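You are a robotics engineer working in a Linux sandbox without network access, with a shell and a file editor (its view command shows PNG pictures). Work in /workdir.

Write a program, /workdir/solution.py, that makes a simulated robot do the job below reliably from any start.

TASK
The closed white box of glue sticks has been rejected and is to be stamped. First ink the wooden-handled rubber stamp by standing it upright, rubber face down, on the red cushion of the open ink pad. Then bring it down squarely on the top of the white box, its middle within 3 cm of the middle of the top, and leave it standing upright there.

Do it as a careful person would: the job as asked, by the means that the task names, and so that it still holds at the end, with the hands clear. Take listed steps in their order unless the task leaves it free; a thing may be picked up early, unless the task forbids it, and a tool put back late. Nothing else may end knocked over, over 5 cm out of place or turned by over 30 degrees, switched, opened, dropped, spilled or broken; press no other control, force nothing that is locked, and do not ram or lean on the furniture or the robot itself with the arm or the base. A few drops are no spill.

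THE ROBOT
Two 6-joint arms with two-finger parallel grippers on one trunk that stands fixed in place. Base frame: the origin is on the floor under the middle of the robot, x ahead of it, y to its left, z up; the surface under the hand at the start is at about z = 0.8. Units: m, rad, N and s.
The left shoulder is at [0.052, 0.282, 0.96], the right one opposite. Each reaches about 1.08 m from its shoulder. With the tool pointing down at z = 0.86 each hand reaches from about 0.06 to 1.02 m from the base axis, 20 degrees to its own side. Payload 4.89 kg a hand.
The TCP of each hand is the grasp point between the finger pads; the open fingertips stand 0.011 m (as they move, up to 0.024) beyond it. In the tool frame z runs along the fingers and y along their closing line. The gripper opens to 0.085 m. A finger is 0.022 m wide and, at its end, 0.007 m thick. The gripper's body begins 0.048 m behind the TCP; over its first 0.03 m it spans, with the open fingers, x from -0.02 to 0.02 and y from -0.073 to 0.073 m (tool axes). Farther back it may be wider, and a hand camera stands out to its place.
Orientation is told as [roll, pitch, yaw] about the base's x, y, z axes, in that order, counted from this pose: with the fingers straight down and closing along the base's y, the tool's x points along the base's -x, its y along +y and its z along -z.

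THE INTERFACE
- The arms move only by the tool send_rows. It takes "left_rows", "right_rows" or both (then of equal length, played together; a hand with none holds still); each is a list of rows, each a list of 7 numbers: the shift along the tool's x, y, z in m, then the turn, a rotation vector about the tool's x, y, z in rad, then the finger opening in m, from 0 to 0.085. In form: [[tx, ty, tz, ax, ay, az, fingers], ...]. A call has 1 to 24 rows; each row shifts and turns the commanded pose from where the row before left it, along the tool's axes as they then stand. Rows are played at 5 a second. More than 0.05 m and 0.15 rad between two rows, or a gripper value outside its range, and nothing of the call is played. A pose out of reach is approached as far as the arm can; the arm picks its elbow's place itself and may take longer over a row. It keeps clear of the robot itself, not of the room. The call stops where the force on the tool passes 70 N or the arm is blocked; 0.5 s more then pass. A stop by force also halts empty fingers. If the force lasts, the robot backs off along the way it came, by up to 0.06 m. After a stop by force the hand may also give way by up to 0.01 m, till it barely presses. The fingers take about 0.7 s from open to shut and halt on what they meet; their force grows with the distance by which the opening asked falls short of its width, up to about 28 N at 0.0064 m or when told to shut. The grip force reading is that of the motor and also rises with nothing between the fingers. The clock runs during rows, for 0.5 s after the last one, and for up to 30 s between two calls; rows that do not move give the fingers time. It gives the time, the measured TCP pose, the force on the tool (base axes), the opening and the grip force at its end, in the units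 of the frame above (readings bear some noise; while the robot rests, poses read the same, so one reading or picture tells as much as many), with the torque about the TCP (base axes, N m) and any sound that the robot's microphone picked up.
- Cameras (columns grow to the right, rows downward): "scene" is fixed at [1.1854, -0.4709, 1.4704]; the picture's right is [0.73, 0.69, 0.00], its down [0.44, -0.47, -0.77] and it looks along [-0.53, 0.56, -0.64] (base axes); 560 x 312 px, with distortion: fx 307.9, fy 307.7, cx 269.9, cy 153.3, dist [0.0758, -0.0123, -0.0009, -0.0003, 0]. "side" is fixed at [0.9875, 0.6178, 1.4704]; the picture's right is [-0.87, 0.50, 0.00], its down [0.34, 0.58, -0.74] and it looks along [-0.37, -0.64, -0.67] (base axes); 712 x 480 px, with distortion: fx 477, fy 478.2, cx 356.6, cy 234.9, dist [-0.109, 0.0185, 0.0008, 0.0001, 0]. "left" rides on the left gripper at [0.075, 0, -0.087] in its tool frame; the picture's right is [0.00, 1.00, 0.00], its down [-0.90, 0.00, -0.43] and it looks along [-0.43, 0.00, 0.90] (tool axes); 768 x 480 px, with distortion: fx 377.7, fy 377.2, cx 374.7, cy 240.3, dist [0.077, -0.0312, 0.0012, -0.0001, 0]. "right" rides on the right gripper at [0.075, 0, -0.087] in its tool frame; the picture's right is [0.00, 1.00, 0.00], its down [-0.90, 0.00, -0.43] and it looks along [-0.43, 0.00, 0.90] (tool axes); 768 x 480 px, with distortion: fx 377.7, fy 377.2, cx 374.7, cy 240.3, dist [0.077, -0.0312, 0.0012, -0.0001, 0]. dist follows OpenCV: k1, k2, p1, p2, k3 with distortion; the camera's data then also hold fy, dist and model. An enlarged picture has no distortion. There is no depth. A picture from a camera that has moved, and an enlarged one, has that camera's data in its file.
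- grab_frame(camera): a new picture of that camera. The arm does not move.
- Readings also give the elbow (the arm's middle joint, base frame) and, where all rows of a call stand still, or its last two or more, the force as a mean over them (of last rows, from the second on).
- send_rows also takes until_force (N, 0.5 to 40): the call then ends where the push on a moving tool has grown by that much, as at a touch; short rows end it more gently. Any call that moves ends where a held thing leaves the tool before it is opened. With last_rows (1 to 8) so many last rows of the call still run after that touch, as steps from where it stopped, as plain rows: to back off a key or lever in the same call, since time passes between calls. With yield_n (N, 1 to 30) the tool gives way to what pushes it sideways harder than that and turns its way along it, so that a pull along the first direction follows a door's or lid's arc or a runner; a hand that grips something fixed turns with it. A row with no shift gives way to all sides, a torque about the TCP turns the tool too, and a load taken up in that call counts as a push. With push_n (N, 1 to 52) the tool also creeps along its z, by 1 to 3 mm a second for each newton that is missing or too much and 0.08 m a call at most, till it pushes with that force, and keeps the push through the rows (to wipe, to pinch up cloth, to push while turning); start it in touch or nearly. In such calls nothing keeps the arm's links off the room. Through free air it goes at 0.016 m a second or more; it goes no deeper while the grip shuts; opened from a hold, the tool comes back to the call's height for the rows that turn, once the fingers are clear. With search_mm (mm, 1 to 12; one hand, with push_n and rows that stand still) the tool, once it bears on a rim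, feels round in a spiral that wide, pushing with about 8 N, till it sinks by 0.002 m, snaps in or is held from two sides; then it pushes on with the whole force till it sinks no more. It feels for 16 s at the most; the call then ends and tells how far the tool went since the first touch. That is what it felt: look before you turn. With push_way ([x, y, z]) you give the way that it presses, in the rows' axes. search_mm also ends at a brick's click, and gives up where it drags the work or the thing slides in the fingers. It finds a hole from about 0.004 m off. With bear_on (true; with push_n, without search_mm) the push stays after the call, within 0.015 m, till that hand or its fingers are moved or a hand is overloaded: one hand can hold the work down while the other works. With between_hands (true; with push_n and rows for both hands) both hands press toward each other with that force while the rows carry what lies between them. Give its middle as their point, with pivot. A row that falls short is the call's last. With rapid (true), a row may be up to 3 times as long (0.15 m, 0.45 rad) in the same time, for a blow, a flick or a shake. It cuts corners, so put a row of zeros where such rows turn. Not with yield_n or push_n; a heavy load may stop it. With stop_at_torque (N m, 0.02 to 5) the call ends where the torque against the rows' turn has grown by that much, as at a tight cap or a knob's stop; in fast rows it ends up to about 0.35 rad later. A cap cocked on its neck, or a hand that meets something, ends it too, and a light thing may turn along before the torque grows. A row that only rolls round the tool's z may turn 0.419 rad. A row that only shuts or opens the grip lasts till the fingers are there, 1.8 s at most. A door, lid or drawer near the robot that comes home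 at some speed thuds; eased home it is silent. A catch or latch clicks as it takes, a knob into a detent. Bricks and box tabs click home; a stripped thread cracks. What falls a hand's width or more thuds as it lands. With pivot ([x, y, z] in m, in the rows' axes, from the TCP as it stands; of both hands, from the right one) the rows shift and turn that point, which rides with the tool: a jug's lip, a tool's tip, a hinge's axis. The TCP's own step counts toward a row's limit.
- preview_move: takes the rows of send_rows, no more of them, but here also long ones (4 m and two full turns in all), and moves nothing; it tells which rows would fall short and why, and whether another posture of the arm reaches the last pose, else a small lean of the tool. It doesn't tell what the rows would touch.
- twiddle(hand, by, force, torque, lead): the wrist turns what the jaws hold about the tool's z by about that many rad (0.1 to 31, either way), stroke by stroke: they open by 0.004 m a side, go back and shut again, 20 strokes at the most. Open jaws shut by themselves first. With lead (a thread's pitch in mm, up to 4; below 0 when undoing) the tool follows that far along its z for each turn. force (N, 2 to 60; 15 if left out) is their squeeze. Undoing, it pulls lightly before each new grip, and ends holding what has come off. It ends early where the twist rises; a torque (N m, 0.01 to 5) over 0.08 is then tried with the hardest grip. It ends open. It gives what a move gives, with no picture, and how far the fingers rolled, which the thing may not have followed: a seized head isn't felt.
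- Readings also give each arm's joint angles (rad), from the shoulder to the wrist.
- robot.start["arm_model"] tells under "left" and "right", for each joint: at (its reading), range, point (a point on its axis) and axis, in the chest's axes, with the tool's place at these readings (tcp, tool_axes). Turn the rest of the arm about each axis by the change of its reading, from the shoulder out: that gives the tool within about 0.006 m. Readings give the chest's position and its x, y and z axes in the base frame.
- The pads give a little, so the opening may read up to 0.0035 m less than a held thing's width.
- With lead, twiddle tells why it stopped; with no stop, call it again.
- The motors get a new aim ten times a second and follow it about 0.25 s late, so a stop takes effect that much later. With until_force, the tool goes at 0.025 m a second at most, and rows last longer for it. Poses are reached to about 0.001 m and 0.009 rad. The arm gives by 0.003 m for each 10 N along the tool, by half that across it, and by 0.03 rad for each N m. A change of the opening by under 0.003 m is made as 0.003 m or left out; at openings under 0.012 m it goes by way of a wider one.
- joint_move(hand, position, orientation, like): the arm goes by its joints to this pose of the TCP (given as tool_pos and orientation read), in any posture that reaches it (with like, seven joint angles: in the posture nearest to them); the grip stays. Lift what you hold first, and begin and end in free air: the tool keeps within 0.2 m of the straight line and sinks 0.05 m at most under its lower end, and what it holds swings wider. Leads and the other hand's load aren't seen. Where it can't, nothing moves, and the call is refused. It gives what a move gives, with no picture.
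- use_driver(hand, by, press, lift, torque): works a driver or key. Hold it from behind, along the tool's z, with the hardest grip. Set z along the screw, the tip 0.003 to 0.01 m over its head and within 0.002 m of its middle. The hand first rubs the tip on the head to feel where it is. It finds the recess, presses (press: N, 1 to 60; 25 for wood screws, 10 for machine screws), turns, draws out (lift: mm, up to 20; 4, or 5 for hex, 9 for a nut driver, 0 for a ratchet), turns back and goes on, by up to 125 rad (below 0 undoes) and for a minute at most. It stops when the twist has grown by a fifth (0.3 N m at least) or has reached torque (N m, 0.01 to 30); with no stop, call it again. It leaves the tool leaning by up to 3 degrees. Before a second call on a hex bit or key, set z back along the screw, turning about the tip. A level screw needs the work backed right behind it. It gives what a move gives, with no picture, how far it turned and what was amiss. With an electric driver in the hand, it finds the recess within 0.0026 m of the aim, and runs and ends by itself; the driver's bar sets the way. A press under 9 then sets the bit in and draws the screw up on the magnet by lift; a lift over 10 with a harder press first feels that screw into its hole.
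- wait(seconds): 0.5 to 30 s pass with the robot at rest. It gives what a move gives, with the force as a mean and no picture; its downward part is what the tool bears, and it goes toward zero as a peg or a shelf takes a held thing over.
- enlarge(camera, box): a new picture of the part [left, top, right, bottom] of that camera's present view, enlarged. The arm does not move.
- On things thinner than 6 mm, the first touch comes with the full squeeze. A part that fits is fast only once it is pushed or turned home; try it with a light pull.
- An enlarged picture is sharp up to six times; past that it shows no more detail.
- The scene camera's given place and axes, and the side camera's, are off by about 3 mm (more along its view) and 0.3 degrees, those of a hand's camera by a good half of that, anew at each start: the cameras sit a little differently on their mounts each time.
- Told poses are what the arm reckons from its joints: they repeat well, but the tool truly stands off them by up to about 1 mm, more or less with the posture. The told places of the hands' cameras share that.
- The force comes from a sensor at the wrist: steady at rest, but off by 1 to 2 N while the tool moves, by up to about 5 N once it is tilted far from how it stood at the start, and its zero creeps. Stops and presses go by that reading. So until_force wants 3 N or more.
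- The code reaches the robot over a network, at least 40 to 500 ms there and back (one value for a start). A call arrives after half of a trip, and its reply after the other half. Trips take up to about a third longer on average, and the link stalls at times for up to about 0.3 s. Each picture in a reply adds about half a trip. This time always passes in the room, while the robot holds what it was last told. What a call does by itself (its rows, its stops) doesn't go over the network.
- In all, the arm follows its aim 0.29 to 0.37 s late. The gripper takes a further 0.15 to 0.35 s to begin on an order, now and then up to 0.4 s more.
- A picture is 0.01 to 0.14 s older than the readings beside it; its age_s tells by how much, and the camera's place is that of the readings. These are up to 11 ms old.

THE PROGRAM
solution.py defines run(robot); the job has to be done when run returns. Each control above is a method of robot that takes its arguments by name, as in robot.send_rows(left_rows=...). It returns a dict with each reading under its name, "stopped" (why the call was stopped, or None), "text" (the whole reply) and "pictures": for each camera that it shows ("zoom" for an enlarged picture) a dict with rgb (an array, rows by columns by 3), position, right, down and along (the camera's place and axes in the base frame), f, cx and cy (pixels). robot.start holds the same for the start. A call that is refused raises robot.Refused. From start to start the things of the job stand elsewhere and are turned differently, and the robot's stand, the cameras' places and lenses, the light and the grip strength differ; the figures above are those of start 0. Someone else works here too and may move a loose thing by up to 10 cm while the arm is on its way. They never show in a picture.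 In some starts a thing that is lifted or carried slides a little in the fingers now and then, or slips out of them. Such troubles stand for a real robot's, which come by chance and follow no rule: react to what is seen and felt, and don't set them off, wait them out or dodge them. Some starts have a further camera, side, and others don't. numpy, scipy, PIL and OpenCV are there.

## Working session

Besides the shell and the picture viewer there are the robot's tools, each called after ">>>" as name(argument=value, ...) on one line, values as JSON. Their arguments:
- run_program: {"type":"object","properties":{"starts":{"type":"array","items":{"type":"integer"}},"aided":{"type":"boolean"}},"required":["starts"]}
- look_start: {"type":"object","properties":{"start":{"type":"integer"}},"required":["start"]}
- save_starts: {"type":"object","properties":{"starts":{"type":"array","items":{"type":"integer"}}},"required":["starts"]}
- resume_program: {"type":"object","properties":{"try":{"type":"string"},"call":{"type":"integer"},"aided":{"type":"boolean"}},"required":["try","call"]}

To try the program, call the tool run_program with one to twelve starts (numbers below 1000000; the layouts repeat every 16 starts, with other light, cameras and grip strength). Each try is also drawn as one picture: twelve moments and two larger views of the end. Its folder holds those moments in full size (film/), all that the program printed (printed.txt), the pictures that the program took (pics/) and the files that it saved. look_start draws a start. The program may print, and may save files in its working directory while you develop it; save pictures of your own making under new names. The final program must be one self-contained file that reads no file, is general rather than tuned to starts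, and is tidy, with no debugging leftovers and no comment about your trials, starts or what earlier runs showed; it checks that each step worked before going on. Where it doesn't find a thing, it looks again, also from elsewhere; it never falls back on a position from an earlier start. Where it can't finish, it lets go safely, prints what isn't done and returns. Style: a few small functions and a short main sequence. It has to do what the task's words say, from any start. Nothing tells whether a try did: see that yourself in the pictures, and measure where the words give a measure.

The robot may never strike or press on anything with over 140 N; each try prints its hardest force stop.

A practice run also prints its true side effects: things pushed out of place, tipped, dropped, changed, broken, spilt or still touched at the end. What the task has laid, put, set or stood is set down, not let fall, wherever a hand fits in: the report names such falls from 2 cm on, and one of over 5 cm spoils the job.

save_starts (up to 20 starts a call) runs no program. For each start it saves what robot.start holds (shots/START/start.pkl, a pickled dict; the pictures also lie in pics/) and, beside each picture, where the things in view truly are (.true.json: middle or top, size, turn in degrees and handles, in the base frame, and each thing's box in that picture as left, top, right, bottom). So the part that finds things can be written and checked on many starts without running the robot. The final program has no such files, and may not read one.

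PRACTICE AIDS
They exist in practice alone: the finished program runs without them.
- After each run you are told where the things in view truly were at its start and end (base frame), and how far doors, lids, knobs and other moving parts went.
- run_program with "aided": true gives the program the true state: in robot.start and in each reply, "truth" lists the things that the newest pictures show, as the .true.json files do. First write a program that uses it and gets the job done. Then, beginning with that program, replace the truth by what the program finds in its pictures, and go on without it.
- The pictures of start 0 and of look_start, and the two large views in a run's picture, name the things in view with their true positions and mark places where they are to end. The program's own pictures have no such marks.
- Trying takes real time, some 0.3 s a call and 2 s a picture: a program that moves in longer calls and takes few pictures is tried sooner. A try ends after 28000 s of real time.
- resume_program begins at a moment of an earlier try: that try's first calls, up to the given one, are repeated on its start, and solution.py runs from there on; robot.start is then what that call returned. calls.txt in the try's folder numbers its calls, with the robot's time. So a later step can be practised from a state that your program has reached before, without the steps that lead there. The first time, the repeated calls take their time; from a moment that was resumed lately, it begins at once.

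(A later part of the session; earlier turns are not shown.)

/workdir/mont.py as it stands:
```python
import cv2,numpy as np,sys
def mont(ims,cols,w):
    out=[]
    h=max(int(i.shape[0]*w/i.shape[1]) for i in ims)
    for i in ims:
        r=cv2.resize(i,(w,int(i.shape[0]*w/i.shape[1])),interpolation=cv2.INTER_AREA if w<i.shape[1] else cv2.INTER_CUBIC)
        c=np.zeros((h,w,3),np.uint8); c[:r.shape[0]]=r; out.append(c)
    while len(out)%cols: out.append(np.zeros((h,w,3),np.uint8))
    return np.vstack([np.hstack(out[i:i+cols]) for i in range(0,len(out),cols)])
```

View /workdir/v/scene0.png

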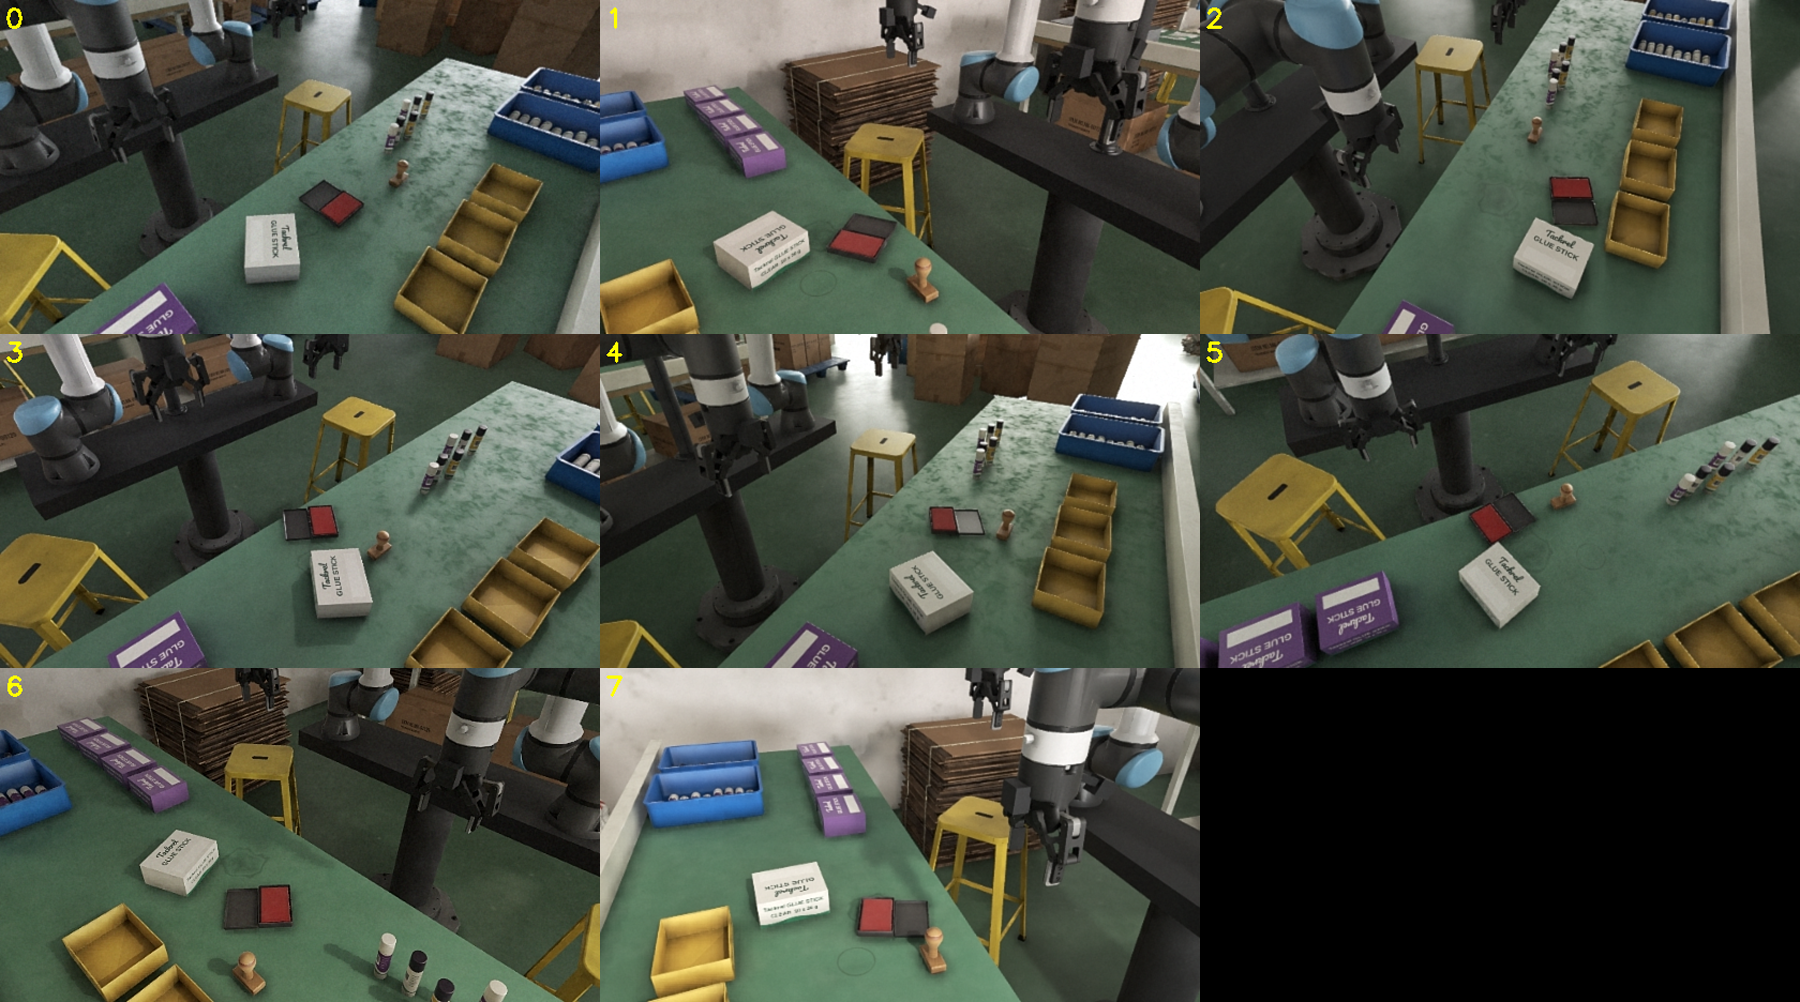

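View /workdir/v/scene1.png

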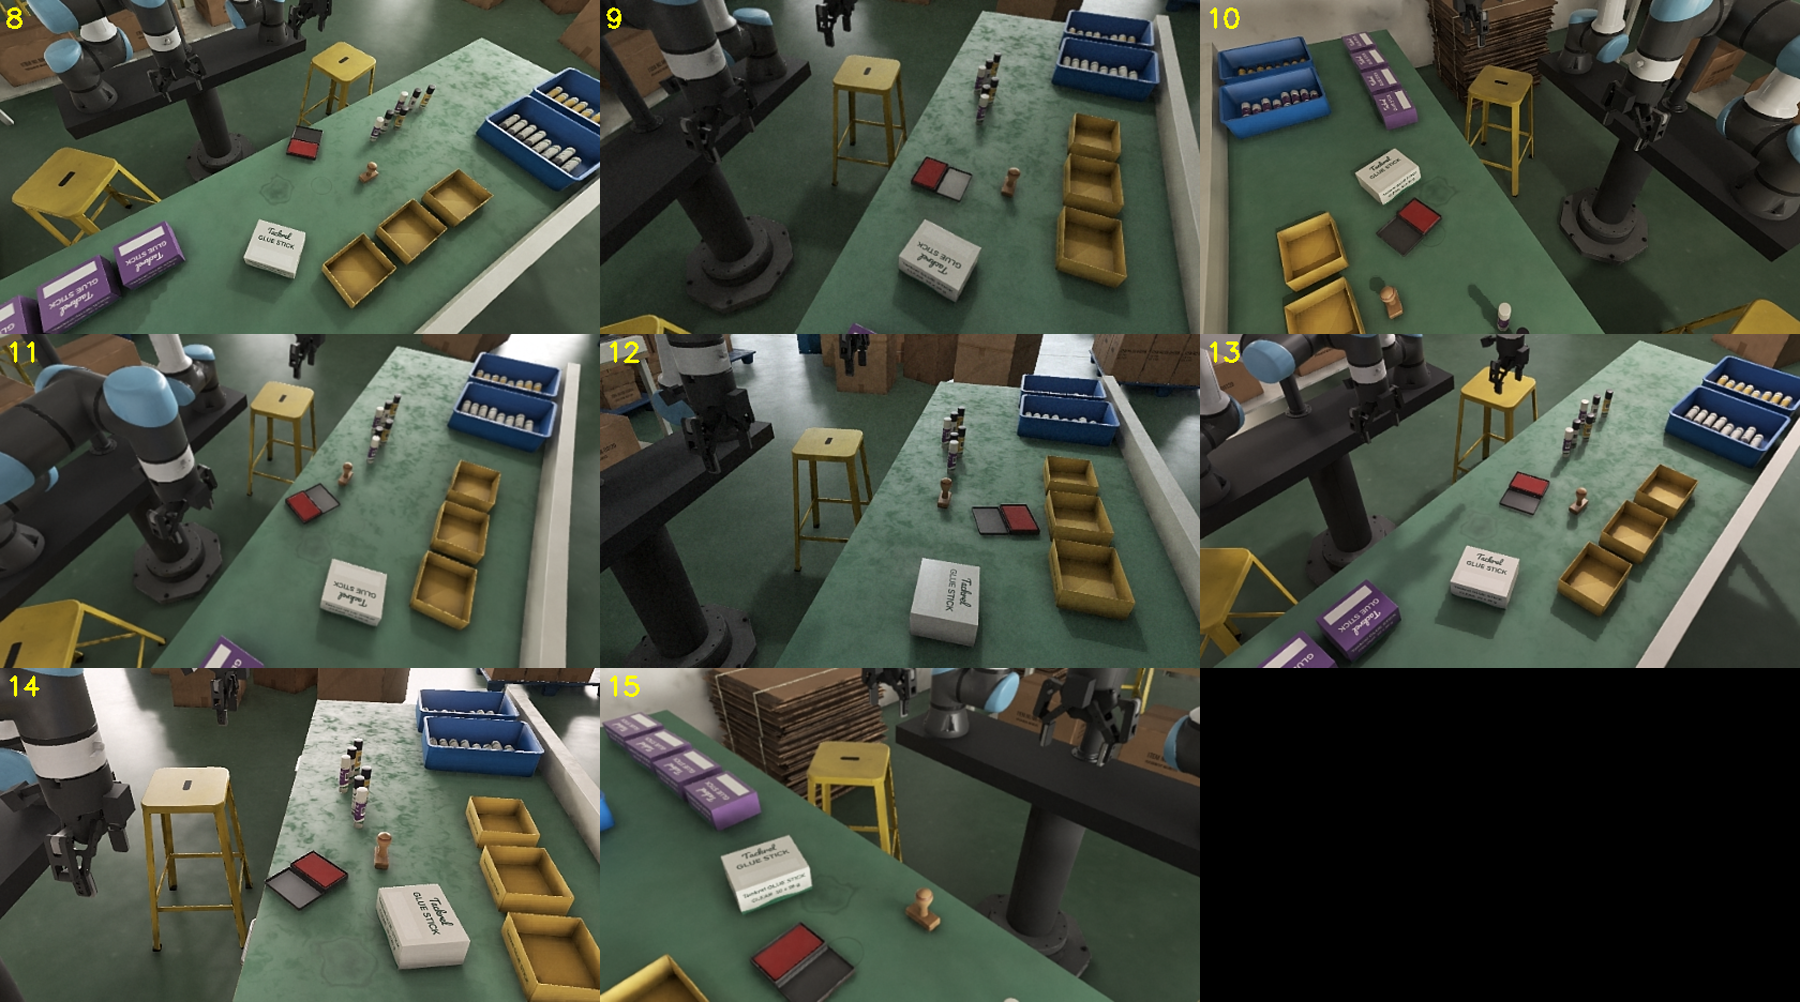

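View /workdir/v/side0.png

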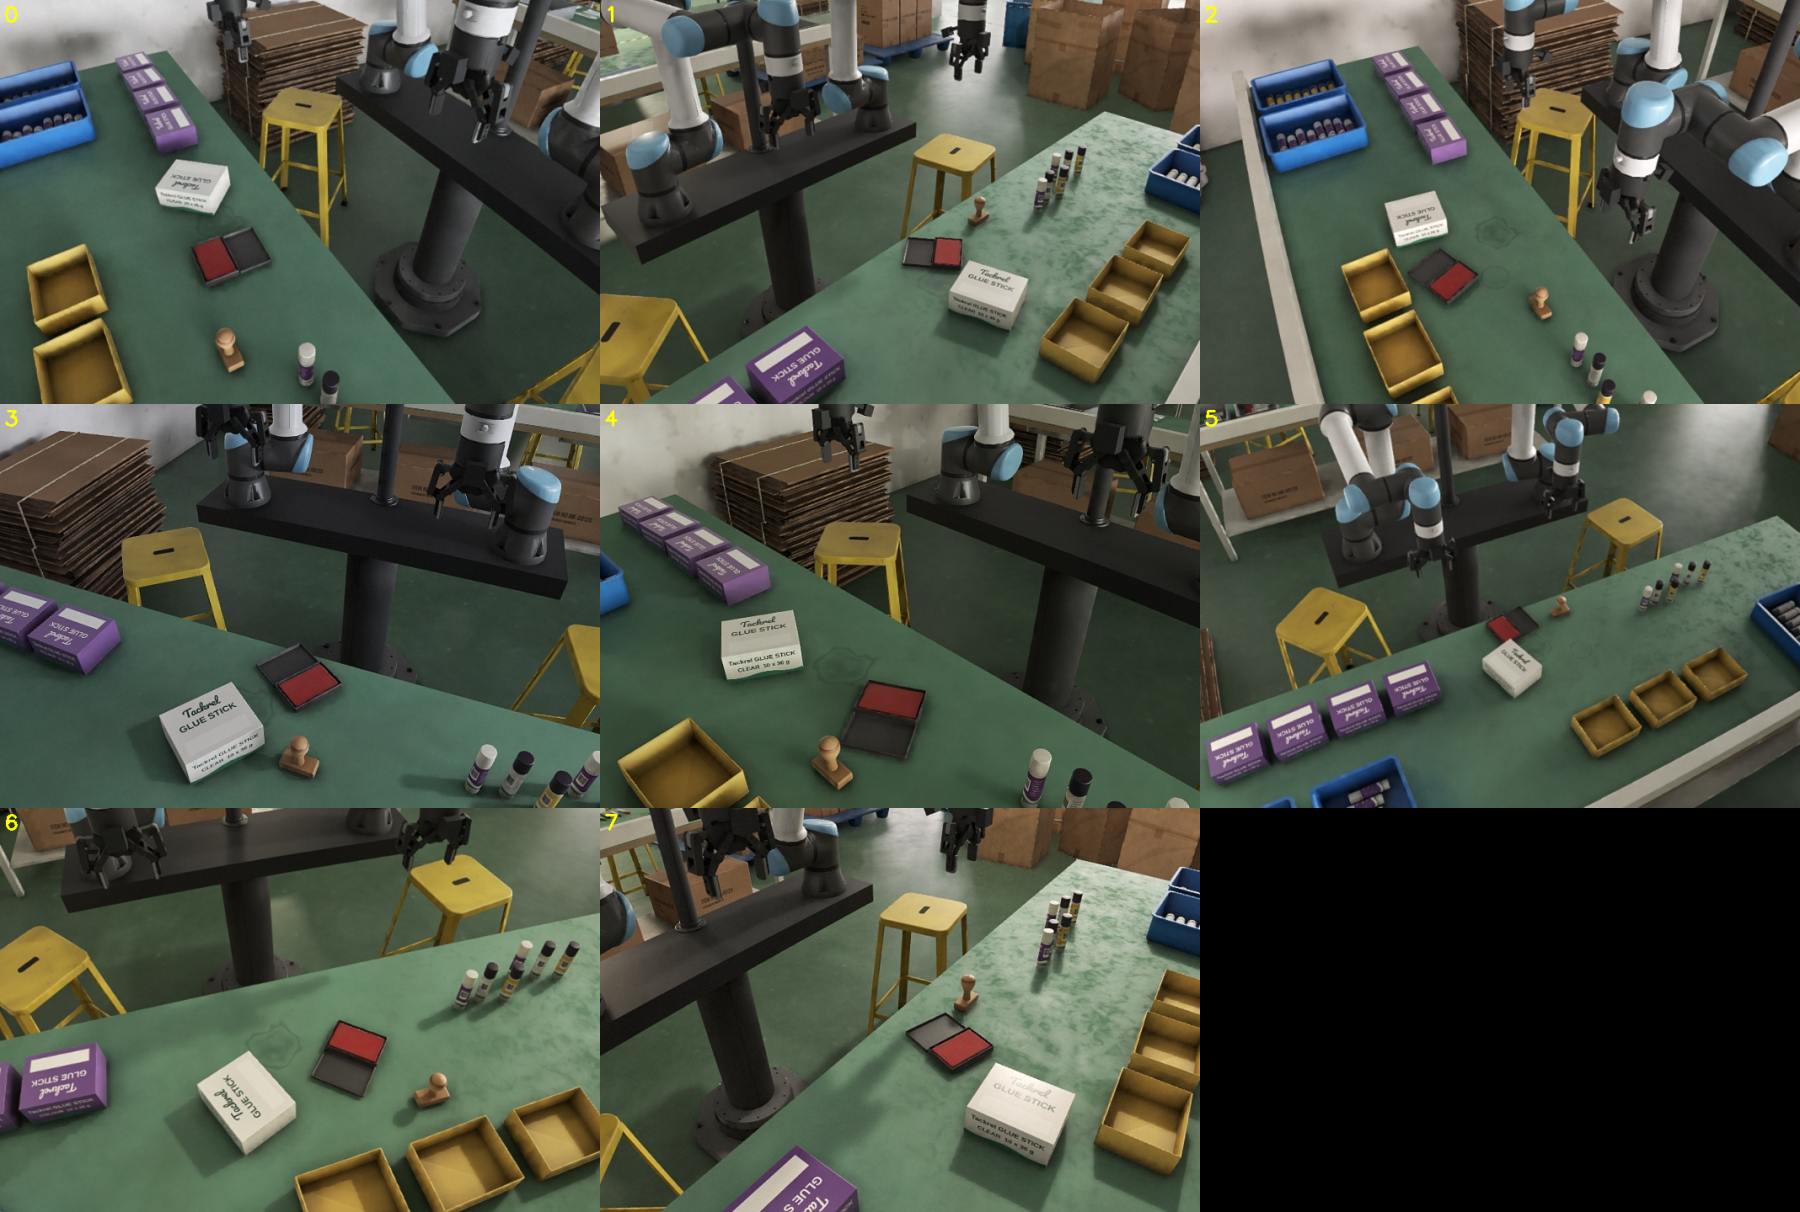

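```bash
cd /workdir; cat > solution.py <<'E'
import numpy as np, pickle
from scipy.spatial.transform import Rotation as Rot
R0=np.diag([-1.,1,-1])
def rot(rpy): return Rot.from_euler('xyz',rpy).as_matrix()@R0
class A:
    def __init__(s,robot): s.r=robot; s.last=robot.start
    def go(s,h,p,rpy,w,step=0.035,**kw):
        p0=np.array(s.last[h+'_tool_pos']); e0=np.array(s.last[h+'_orientation']); p=np.array(p); rpy=np.array(rpy)
        n=int(max(np.linalg.norm(p-p0)/step,np.abs(rpy-e0).sum()/0.12,1))+1
        rows=[]; pp,RR=p0,rot(e0)
        for i in range(1,n+1):
            q=p0+(p-p0)*i/n; R=rot(e0+(rpy-e0)*i/n)
            rows.append([*(RR.T@(q-pp)),*Rot.from_matrix(RR.T@R).as_rotvec(),w]); pp,RR=q,R
        for i in range(0,n,24):
            s.last=s.r.send_rows(**{h+'_rows':[[float(x) for x in r] for r in rows[i:i+24]]},**kw)
        print('GO',h,np.round(p,4),np.round(rpy,3),'->',{k:v for k,v in s.last.items() if (k.startswith(h) or k in('t','stopped'))},list(s.last['pictures']))
def run(robot):
    a=A(robot)
    th=robot.start['truth']; print(th)
    th=th['things'] if isinstance(th,dict) else th
    st=np.array([t for t in th if t['name']=='rubber stamp'][0]['handles'][0])
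    pad=np.array([t for t in th if t['name']=='despatch pad'][0]['top'])
    a.go('left',st+[-0.1,0,0.12],[0,-0.3,0],0.085); print(a.last['text'])
    robot.grab_frame(camera='left')
    a.go('left',st+[-0.07,0,0.03],[0,-0.8,0],0.085)
    r=robot.grab_frame(camera='left'); print(r['text'])
    r=robot.enlarge(camera='left',box=[284,100,484,400]); print(r['text'],{k:v for k,v in r['pictures']['zoom'].items() if k!='rgb'},r['pictures']['zoom']['rgb'].shape)
    a.go('left',st+[0,0,0.002],[0,-0.8,0],0.085,step=0.015)
    robot.grab_frame(camera='left')
    a.go('left',st+[0,0,0.002],[0,-0.8,0],0.0); print(a.last['text'])
    robot.grab_frame(camera='left')
    robot.enlarge(camera='side',box=[150,250,450,480])
    a.go('left',st+[0,0,0.06],[0,-0.8,0],0.0,step=0.015); print(a.last['text'],a.last.get('truth'))
    robot.grab_frame(camera='left')
    a.go('left',pad+[0,0,0.11],[0,-0.8,0],0.0); print(a.last.get('truth'))
    robot.grab_frame(camera='left')
    a.go('left',pad+[0,0,0.05],[0,-0.8,0],0.0,step=0.004,until_force=5); print(a.last['text'],a.last.get('truth'))
    robot.grab_frame(camera='left')
    r=robot.send_rows(left_rows=[[0,0,0,0,0,0,0]]*5,push_n=8,push_way=[0.717,0,0.697]); print(r['text']); a.last=r
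    robot.enlarge(camera='side',box=[150,200,400,380])
    r=robot.send_rows(left_rows=[[0,0,0,0,0,0,0.085]]); print(r['text']); a.last=r
    a.go('left',pad+[-0.08,0,0.16],[0,-0.8,0],0.085); print(a.last.get('truth'))
    a.go('left',pad+[-0.0,0,0.16],[0,0.5,2.6],0.085); print(a.last.get('truth'))
    robot.grab_frame(camera='left')
    print(robot.preview_move(left_rows=[[0,0,0.3,0,0,0,0.085]])['text'])
E
```

```text
(no output)
```

>>> run_program(starts=[0], aided=true)

```text
start 0: the program ran to its end; ended at 35 s after 24 calls; force stops 0; side effects: none; picture: runs/002_start0/film.png
truly, at the start (base frame, m): rubber stamp middle [0.934, 0.272, 0.839], turned -90.0 degrees; despatch pad top [0.881, 0.063, 0.814], turned 88.0 degrees; inner box middle [0.845, -0.161, 0.83], turned -43.0 degrees; inner box middle [0.82, -0.45, 0.83], turned -91.0 degrees
truly, at the end (base frame, m): rubber stamp middle [0.88, 0.062, 0.853], turned -90.0 degrees; despatch pad top [0.881, 0.063, 0.814], turned 88.0 degrees; inner box middle [0.845, -0.161, 0.83], turned -43.0 degrees; ink pad middle [0.845, 0.065, 0.808], turned 88.0 degrees; boxing table second drawer middle [0.83, 0.05, 0.691], slid to -0.0 (shut 0.0, open 0.33); display box middle [1.17, 0.0, 0.825], turned -88.0 degrees; glue stick middle [0.84, 0.375, 0.852], turned 66.0 degrees; inner box middle [0.82, -0.45, 0.83], turned -91.0 degrees; display box middle [1.17, 0.2, 0.825], turned -87.0 degrees; glue stick middle [0.832, 0.43, 0.852], turned 66.0 degrees; glue stick middle [0.849, 0.485, 0.852], turned 27.0 degrees
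truly, parts that move: boxing table second drawer slides from 0 (shut) to 330 (open) mm: -0 at the start, -0 to -0 on the way, -0 at the end
0, 'tilt': 0, 'foot_top_z': [0.8, 0.85]}, {'name': 'display box', 'centre': [1.17, 0.2, 0.825], 'size': [0.15, 0.12, 0.05], 'yaw': -87.0, 'tilt': 0, 'foot_top_z': [0.8, 0.85]}, {'name': 'glue stick', 'centre': [0.849, 0.485, 0.852], 'size': [0.105, 0.024, 0.024], 'yaw': 27.0, 'tilt': 90, 'foot_top_z': [0.8, 0.905]}]
GO left [0.881 0.063 0.974] [0.  0.5 2.6] -> {'stopped': None, 't': 34.1, 'left_tool_pos': [0.8811, 0.0629, 0.9747], 'left_orientation': [0.001, 0.508, 2.604], 'left_force': [-0.5, -0.3, -0.1], 'left_ft_torque': [0.05, -0.12, 0.01], 'left_width': 0.0853, 'left_grasp_force': 0.1, 'left_joint angles': [0.218, 0.799, 0.0, 1.073, 2.358, 1.415, 2.859], 'left_elbow': [0.356, 0.3468, 1.256], "left joints allow a turn about the tool's z of": [5.76, -0.175]} []
[{'name': 'rubber stamp', 'centre': [0.88, 0.062, 0.853], 'size': [0.062, 0.032, 0.078], 'yaw': -90.0, 'tilt': 0, 'foot_top_z': [0.814, 0.892], 'handles': [[0.88, 0.062, 0.875]]}, {'name': 'despatch pad', 'top': [0.881, 0.063, 0.814], 'size': [0.096, 0.058], 'yaw': 88.0}, {'name': 'inner box', 'centre': [0.845, -0.161, 0.83], 'size': [0.14, 0.115, 0.06], 'yaw': -43.0, 'tilt': 0, 'foot_top_z': [0.8, 0.86]}, {'name': 'ink pad', 'centre': [0.845, 0.065, 0.808], 'size': [0.11, 0.144, 0.016], 'yaw': 88.0, 'tilt': 0, 'foot_top_z': [0.8, 0.816]}, {'name': 'boxing table second drawer', 'centre': [0.83, 0.05, 0.691], 'handles': [[0.628, 0.05, 0.71]], 'moves': 'slides', 'axis': [-1.0, 0.0, 0.0], 'now': -0.0, 'shut_open': [0.0, 0.33]}, {'name': 'display box', 'centre': [1.17, 0.0, 0.825], 'size': [0.15, 0.12, 0.05], 'yaw': -88.0, 'tilt': 0, 'foot_top_z': [0.8, 0.85]}, {'name': 'glue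 stick', 'centre': [0.84, 0.375, 0.852], 'size': [0.105, 0.024, 0.024], 'yaw': 66.0, 'tilt': 90, 'foot_top_z': [0.8, 0.905]}, {'name': 'inner box', 'centre': [0.82, -0.45, 0.83], 'size': [0.14, 0.115, 0.06], 'yaw': -91.0, 'tilt': 0, 'foot_top_z': [0.8, 0.86]}, {'name': 'display box', 'centre': [1.17, 0.2, 0.825], 'size': [0.15, 0.12, 0.05], 'yaw': -87.0, 'tilt': 0, 'foot_top_z': [0.8, 0.85]}, {'name': 'glue stick', 'centre': [0.832, 0.43, 0.852], 'size': [0.105, 0.024, 0.024], 'yaw': 66.0, 'tilt': 90, 'foot_top_z': [0.8, 0.905]}, {'name': 'glue stick', 'centre': [0.849, 0.485, 0.852], 'size': [0.105, 0.024, 0.024], 'yaw': 27.0, 'tilt': 90, 'foot_top_z': [0.8, 0.905]}]
left hand would fall short: row 1 (row 1: joint 3 at its end (1 is at the shoulder); short by 0.02 m and 0.0 rad; no clear posture reaches the last pose from here)
```

```bash
cd /workdir/runs/002_start0; ls . pics film; cat calls.txt; grep -v "^\[{'name" printed.txt | cut -c1-700 | sed 's/\[{.name.*//' | grep -v "^right_\|^chest" | head -120
```

```text
.:
calls.txt
film
film.png
pics
printed.txt
solution.py

film:
00_0s.png
01_6s.png
02_6s.png
03_11s.png
04_11s.png
05_20s.png
06_20s.png
07_26s.png
08_26s.png
09_31s.png
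10_31s.png
11_35s.png

pics:
000_left.json
000_left.png
000_right.json
000_right.png
000_scene.json
000_scene.png
000_side.json
000_side.png
002_left.json
002_left.png
005_left.json
005_left.png
006_zoom.json
006_zoom.png
008_left.json
008_left.png
010_left.json
010_left.png
012_zoom.json
012_zoom.png
014_left.json
014_left.png
016_left.json
016_left.png
019_left.json
019_left.png
021_zoom.json
021_zoom.png
028_left.json
028_left.png
1 3.4 s send_rows
2 3.6 s grab_frame
3 5.6 s send_rows
4 5.8 s grab_frame
5 6.1 s enlarge
6 8.3 s send_rows
7 8.5 s grab_frame
8 10.5 s send_rows
9 10.7 s grab_frame
10 11.0 s enlarge
11 12.8 s send_rows
12 13.0 s grab_frame
13 15.4 s send_rows
14 15.6 s grab_frame
15 19.5 s send_rows
16 19.7 s grab_frame
17 21.7 s send_rows
18 21.9 s enlarge
19 24.1 s send_rows
20 25.8 s send_rows
21 31.4 s send_rows
22 34.1 s send_rows
23 34.3 s grab_frame
24 34.6 s preview_move
GO left [0.834 0.272 0.981] [ 0.  -0.3  0. ] -> {'stopped': None, 't': 3.4, 'left_tool_pos': [0.8336, 0.2723, 0.9805], 'left_orientation': [0.002, -0.3, 0.002], 'left_force': [-0.5, -0.1, 0.2], 'left_ft_torque': [0.03, -0.09, -0.01], 'left_width': 0.0853, 'left_grasp_force': 0.0, 'left_joint angles': [0.021, 0.597, 0.0, 1.309, 2.208, 1.578, 0.021], 'left_elbow': [0.2992, 0.408, 1.311], "left joints allow a turn about the tool's z of": [2.967, -2.967]} []
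t: 3.4
left_tool_pos: [0.8336, 0.2723, 0.9805]
left_orientation: [0.002, -0.3, 0.002]
left_force: [-0.5, -0.1, 0.2]
left_ft_torque: [0.03, -0.09, -0.01]
left_width: 0.0853
left_grasp_force: 0.0
left_joint angles: [0.021, 0.597, 0.0, 1.309, 2.208, 1.578, 0.021]
left_elbow: [0.2992, 0.408, 1.311]
left joints allow a turn about the tool's z of: [2.967, -2.967]
GO left [0.864 0.272 0.891] [ 0.  -0.8  0. ] -> {'stopped': None, 't': 5.6, 'left_tool_pos': [0.864, 0.271, 0.8914], 'left_orientation': [0.002, -0.801, -0.003], 'left_force': [-0.5, -0.3, 1.6], 'left_ft_torque': [0.07, 0.05, 0.03], 'left_width': 0.0853, 'left_grasp_force': 0.0, 'left_joint angles': [0.023, 0.754, 0.0, 1.618, 3.171, 1.588, 0.014], 'left_elbow': [0.351, 0.406, 1.27], "left joints allow a turn about the tool's z of": [2.967, -2.967]} []
taken
1.62 times; it has an f, cx and cy of its own {'position': array([0.749 , 0.2714, 0.8969]), 'right': array([0.0019, 1.    , 0.0021]), 'down': array([ 0.3207, -0.0026,  0.9472]), 'along': array([ 0.9472, -0.0012, -0.3207]), 'f': 610.6, 'cx': 369.1, 'cy': 225.0, 'age_s': 0.026} (480, 768, 3)
GO left [0.934 0.272 0.863] [ 0.  -0.8  0. ] -> {'stopped': None, 't': 8.3, 'left_tool_pos': [0.9336, 0.2727, 0.8622], 'left_orientation': [0.004, -0.799, -0.004], 'left_force': [-0.3, -0.9, 1.6], 'left_ft_torque': [0.14, 0.05, 0.08], 'left_width': 0.0853, 'left_grasp_force': 0.0, 'left_joint angles': [0.019, 0.92, 0.0, 1.37, 3.091, 1.585, 0.01], 'left_elbow': [0.3981, 0.4071, 1.217], "left joints allow a turn about the tool's z of": [2.967, -2.967]} []
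GO left [0.934 0.272 0.863] [ 0.  -0.8  0. ] -> {'stopped': None, 't': 10.5, 'left_tool_pos': [0.9343, 0.272, 0.8637], 'left_orientation': [-0.003, -0.801, 0.002], 'left_force': [-0.2, -0.5, 2.1], 'left_ft_torque': [0.08, 0.0, 0.05], 'left_width': 0.0299, 'left_grasp_force': 26.9, 'left_joint angles': [0.019, 0.92, 0.0, 1.368, 3.087, 1.581, 0.014], 'left_elbow': [0.3978, 0.407, 1.2179], "left joints allow a turn about the tool's z of": [2.967, -2.967]} []
t: 10.5
left_tool_pos: [0.9343, 0.272, 0.8637]
left_orientation: [-0.003, -0.801, 0.002]
left_force: [-0.2, -0.5, 2.1]
left_ft_torque: [0.08, 0.0, 0.05]
left_width: 0.0299
left_grasp_force: 26.9
left_joint angles: [0.019, 0.92, 0.0, 1.368, 3.087, 1.581, 0.014]
left_elbow: [0.3978, 0.407, 1.2179]
left joints allow a turn about the tool's z of: [2.967, -2.967]
GO left [0.934 0.272 0.921] [ 0.  -0.8  0. ] -> {'stopped': None, 't': 12.8, 'left_tool_pos': [0.9342, 0.2722, 0.9204], 'left_orientation': [-0.002, -0.8, 0.0], 'left_force': [0.1, -1.1, 0.1], 'left_ft_torque': [0.17, -0.02, 0.09], 'left_width': 0.0299, 'left_grasp_force': 27.6, 'left_joint angles': [0.019, 0.834, 0.0, 1.358, 2.991, 1.583, 0.012], 'left_elbow': [0.3749, 0.4072, 1.245], "left joints allow a turn about the tool's z of": [2.967, -2.967]} []
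t: 12.8
left_tool_pos: [0.9342, 0.2722, 0.9204]
left_orientation: [-0.002, -0.8, 0.0]
left_force: [0.1, -1.1, 0.1]
left_ft_torque: [0.17, -0.02, 0.09]
left_width: 0.0299
left_grasp_force: 27.6
left_joint angles: [0.019, 0.834, 0.0, 1.358, 2.991, 1.583, 0.012]
left_elbow: [0.3749, 0.4072, 1.245]
left joints allow a turn about the tool's z of: [2.967, -2.967]
GO left [0.881 0.063 0.924] [ 0.  -0.8  0. ] -> {'stopped': None, 't': 15.4, 'left_tool_pos': [0.8811, 0.0629, 0.9248], 'left_orientation': [0.0, -0.801, -0.002], 'left_force': [-0.6, -0.3, 0.8], 'left_ft_torque': [0.08, 0.01, 0.03], 'left_width': 0.0299, 'left_grasp_force': 28.0, 'left_joint angles': [0.321, 0.869, 0.0, 1.269, 2.913, 1.799, 0.227], 'left_elbow': [0.366, 0.3109, 1.234], "left joints allow a turn about the tool's z of": [3.142, -2.793]} []
GO left [0.881 0.063 0.864] [ 0.  -0.8  0. ] -> {'stopped': "stopped in row 15 (left hand): the force on the tool changed by as much as was asked; the commanded pose now lies on the row's line, as far along as the tool got", 't': 19.5, 'left_tool_pos': [0.8812, 0.0629, 0.8776], 'left_orientation': [-0.002, -0.801, 0.0], 'left_force': [-0.2, -0.5, 2.3], 'left_ft_torque': [0.1, -0.01, 0.06], 'left_width': 0.0299, 'left_grasp_force': 27.9, 'left_joint angles': [0.321, 0.937, 0.0, 1.281, 2.991, 1.798, 0.227], 'left_elbow': [0.3829, 0.305, 1.2122], "left joints allow a turn about the tool's z of": [3.142, -2.793]} []
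t: 19.5
left_tool_pos: [0.8812, 0.0629, 0.8776]
left_orientation: [-0.002, -0.801, 0.0]
left_force: [-0.2, -0.5, 2.3]
left_ft_torque: [0.1, -0.01, 0.06]
left_width: 0.0299
left_grasp_force: 27.9
left_joint angles: [0.321, 0.937, 0.0, 1.281, 2.991, 1.798, 0.227]
left_elbow: [0.3829, 0.305, 1.2122]
left joints allow a turn about the tool's z of: [3.142, -2.793]
stopped in row 15 (left hand): the force on the tool changed by as much as was asked; the commanded pose now lies on the row's line, as far along as the tool got 
t: 21.7
left_tool_pos: [0.8809, 0.0629, 0.8776]
left_orientation: [-0.002, -0.805, 0.0]
left_force: [-1.4, -0.4, 7.6]
left_mean force: [-0.71, -0.49, 6.44]
left_ft_torque: [0.02, 0.08, 0.04]
left_width: 0.0299
left_grasp_force: 27.5
left_joint angles: [0.321, 0.937, 0.0, 1.281, 2.997, 1.799, 0.227]
left_elbow: [0.3829, 0.305, 1.2122]
left joints allow a turn about the tool's z of: [3.142, -2.793]
t: 24.1
left_tool_pos: [0.8808, 0.0629, 0.8774]
left_orientation: [-0.002, -0.805, 0.0]
left_force: [-0.2, -0.8, 1.3]
left_mean force: [-0.26, -0.79, 1.45]
left_ft_torque: [0.14, 0.03, 0.08]
left_width: 0.0853
left_grasp_force: 0.1
left_joint angles: [0.321, 0.937, 0.0, 1.283, 2.997, 1.799, 0.227]
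left_elbow: [0.3829, 0.305, 1.2122]
left joints allow a turn about the tool's z of: [3.142, -2.793]
GO left [0.801 0.063 0.974] [ 0.  -0.8  0. ] -> {'stopped': None, 't': 25.8, 'left_tool_pos': [0.8016, 0.0627, 0.9706], 'left_orientation': [0.007, -0.792, 0.001], 'left_force': [-0.2, -1.0, 0.9], 'left_ft_torque': [0.17, 0.01, 0.08], 'left_width': 0.0853, 'left_grasp_force': 0.0, 'left_joint angles': [0.363, 0.668, 0.0, 1.503, 2.929, 1.834, 0.262], 'left_elbow': [0.3043, 0.3198, 1.2929], "left joints allow a turn about the tool's z of": [3.316, -2.793]} []
GO left [0.881 0.063 0.974] [0.  0.5 2.6] -> {'stopped': None, 't': 34.1, 'left_tool_pos': [0.8811, 0.0629, 0.9747], 'left_orientation': [0.001, 0.508, 2.604], 'left_force': [-0.5, -0.3, -0.1], 'left_ft_torque': [0.05, -0.12, 0.01], 'left_width': 0.0853, 'left_grasp_force': 0.1, 'left_joint angles': [0.218, 0.799, 0.0, 1.073, 2.358, 1.415, 2.859], 'left_elbow': [0.356, 0.3468, 1.256], "left joints allow a turn about the tool's z of": [5.76, -0.175]} []
left hand would fall short: row 1 (row 1: joint 3 at its end (1 is at the shoulder); short by 0.02 m and 0.0 rad; no clear posture reaches the last pose from here)
```

View /workdir/runs/002_start0/film.png

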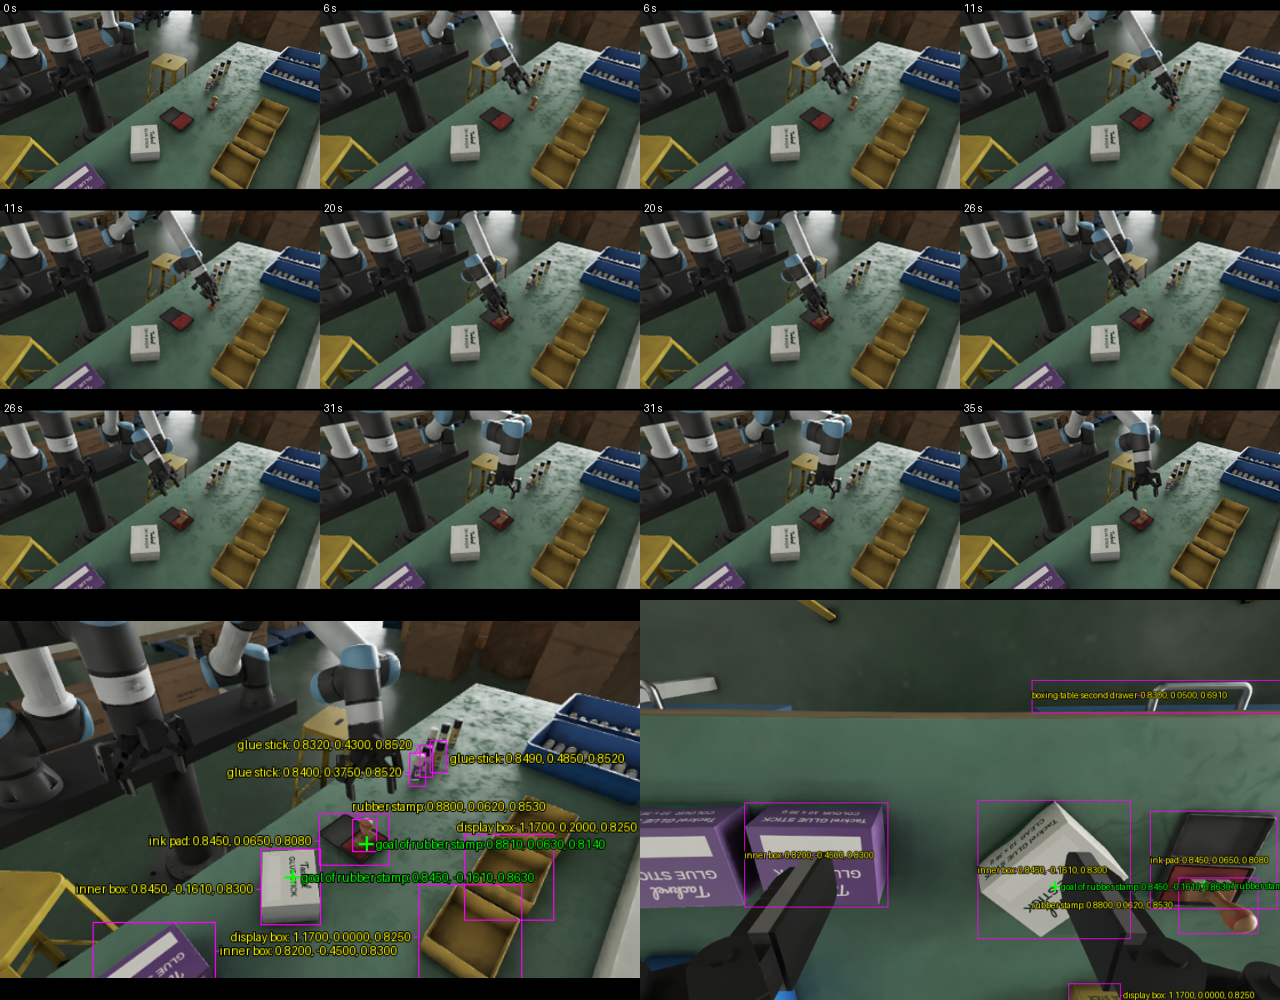

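```bash
cd /workdir; python3 -c "
from mont import *
import glob
fs=[f for f in sorted(glob.glob('runs/002_start0/pics/*.png')) if '000_' not in f and '019' not in f and '012' not in f]
print(fs)
cv2.imwrite('v/a.png',mont([cv2.imread(f) for f in fs],3,640))
"
```

```text
['runs/002_start0/pics/002_left.png', 'runs/002_start0/pics/005_left.png', 'runs/002_start0/pics/006_zoom.png', 'runs/002_start0/pics/008_left.png', 'runs/002_start0/pics/010_left.png', 'runs/002_start0/pics/014_left.png', 'runs/002_start0/pics/016_left.png', 'runs/002_start0/pics/021_zoom.png', 'runs/002_start0/pics/028_left.png']
```

View /workdir/v/a.png

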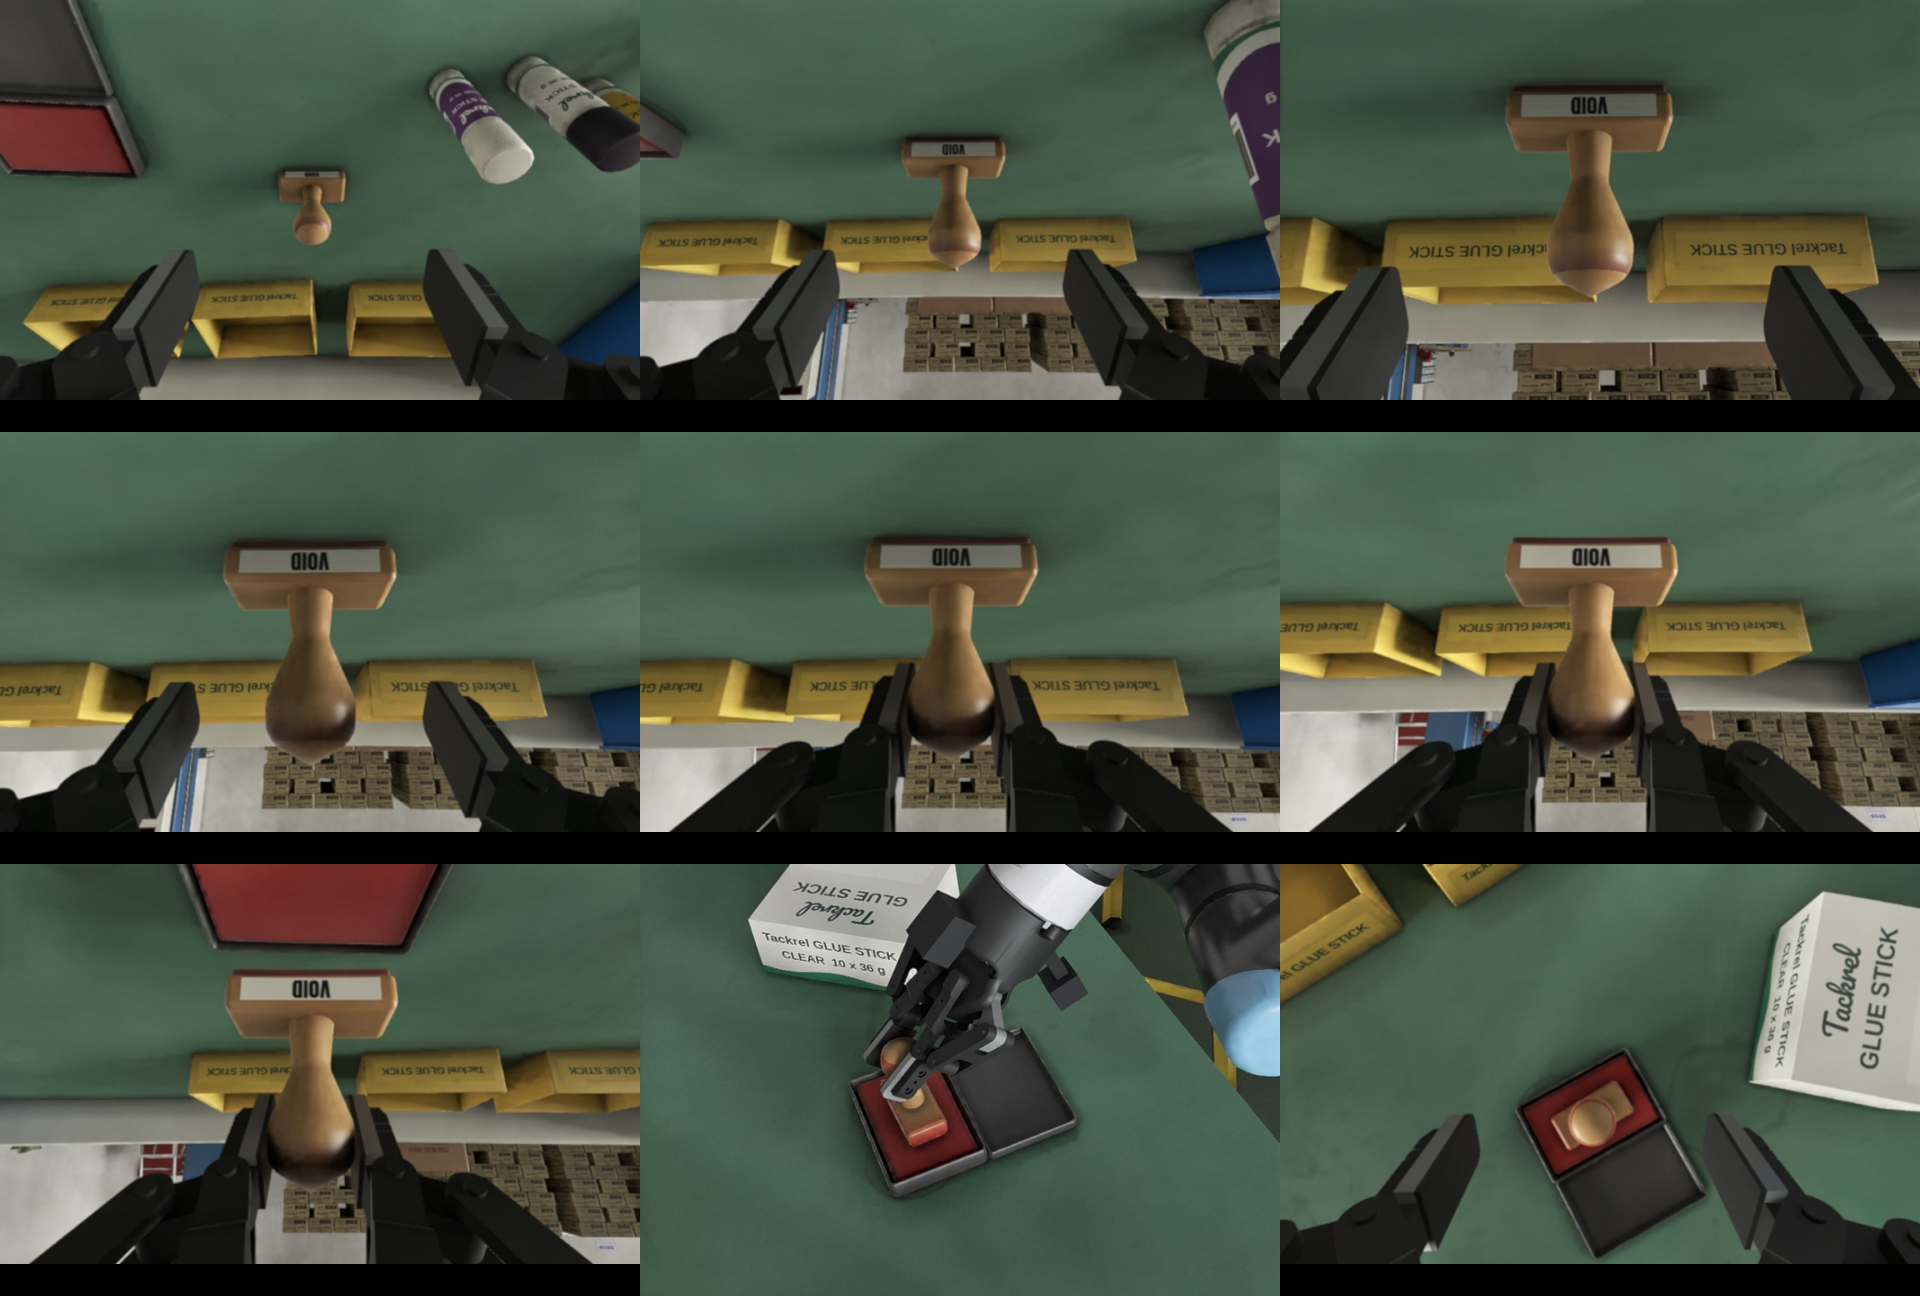

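```bash
cd /workdir; cat > cam.py <<'E'
import numpy as np, cv2, json
def load(f):
    c=json.load(open(f.replace('.png','.json')))
    for k in ('position','right','down','along','dist'):
        if k in c: c[k]=np.array(c[k],float)
    c['rgb']=cv2.imread(f)[:,:,::-1].copy()
    return c
def proj(c,P):
    d=np.asarray(P,float)-c['position']; z=d@c['along']; x=d@c['right']/z; y=d@c['down']/z
    k1,k2,p1,p2,k3=c.get('dist',np.zeros(5)); r=x*x+y*y; g=1+r*(k1+r*(k2+r*k3))
    return np.stack([c['f']*(x*g+2*p1*x*y+p2*(r+2*x*x))+c['cx'],c.get('fy',c['f'])*(y*g+p1*(r+2*y*y)+2*p2*x*y)+c['cy']],-1)
E
python3 -c "
from cam import *
from mont import *
out=[]
for f,x0 in (('006_zoom',0.934),('008_left',0.934)):
    c=load(f'runs/002_start0/pics/{f}.png')
    ys=np.arange(-0.045,0.045,0.00015); zs=np.arange(0.89,0.785,-0.00015)
    Y,Z=np.meshgrid(ys,zs)
    for dx in (0,-0.016):
        uv=proj(c,np.stack([np.full_like(Y,x0+dx),0.272-Y,Z],-1)).astype(np.float32)
        im=cv2.remap(c['rgb'],uv[...,0],uv[...,1],cv2.INTER_CUBIC)[:,:,::-1].copy()
        for z in np.arange(0.79,0.89,0.01):
            r=int((0.89-z)/0.00015); cv2.line(im,(0,r),(599,r),(255,255,0),1); cv2.putText(im,'%.2f'%z,(0,r),0,0.4,(0,255,255))
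        for y in np.arange(-0.04,0.041,0.01):
            r=int((y+0.045)/0.00015); cv2.line(im,(r,0),(r,699),(255,255,0),1)
        out.append(im)
cv2.imwrite('v/a.png',np.hstack(out[:3]))
"
```

```text
(no output)
```

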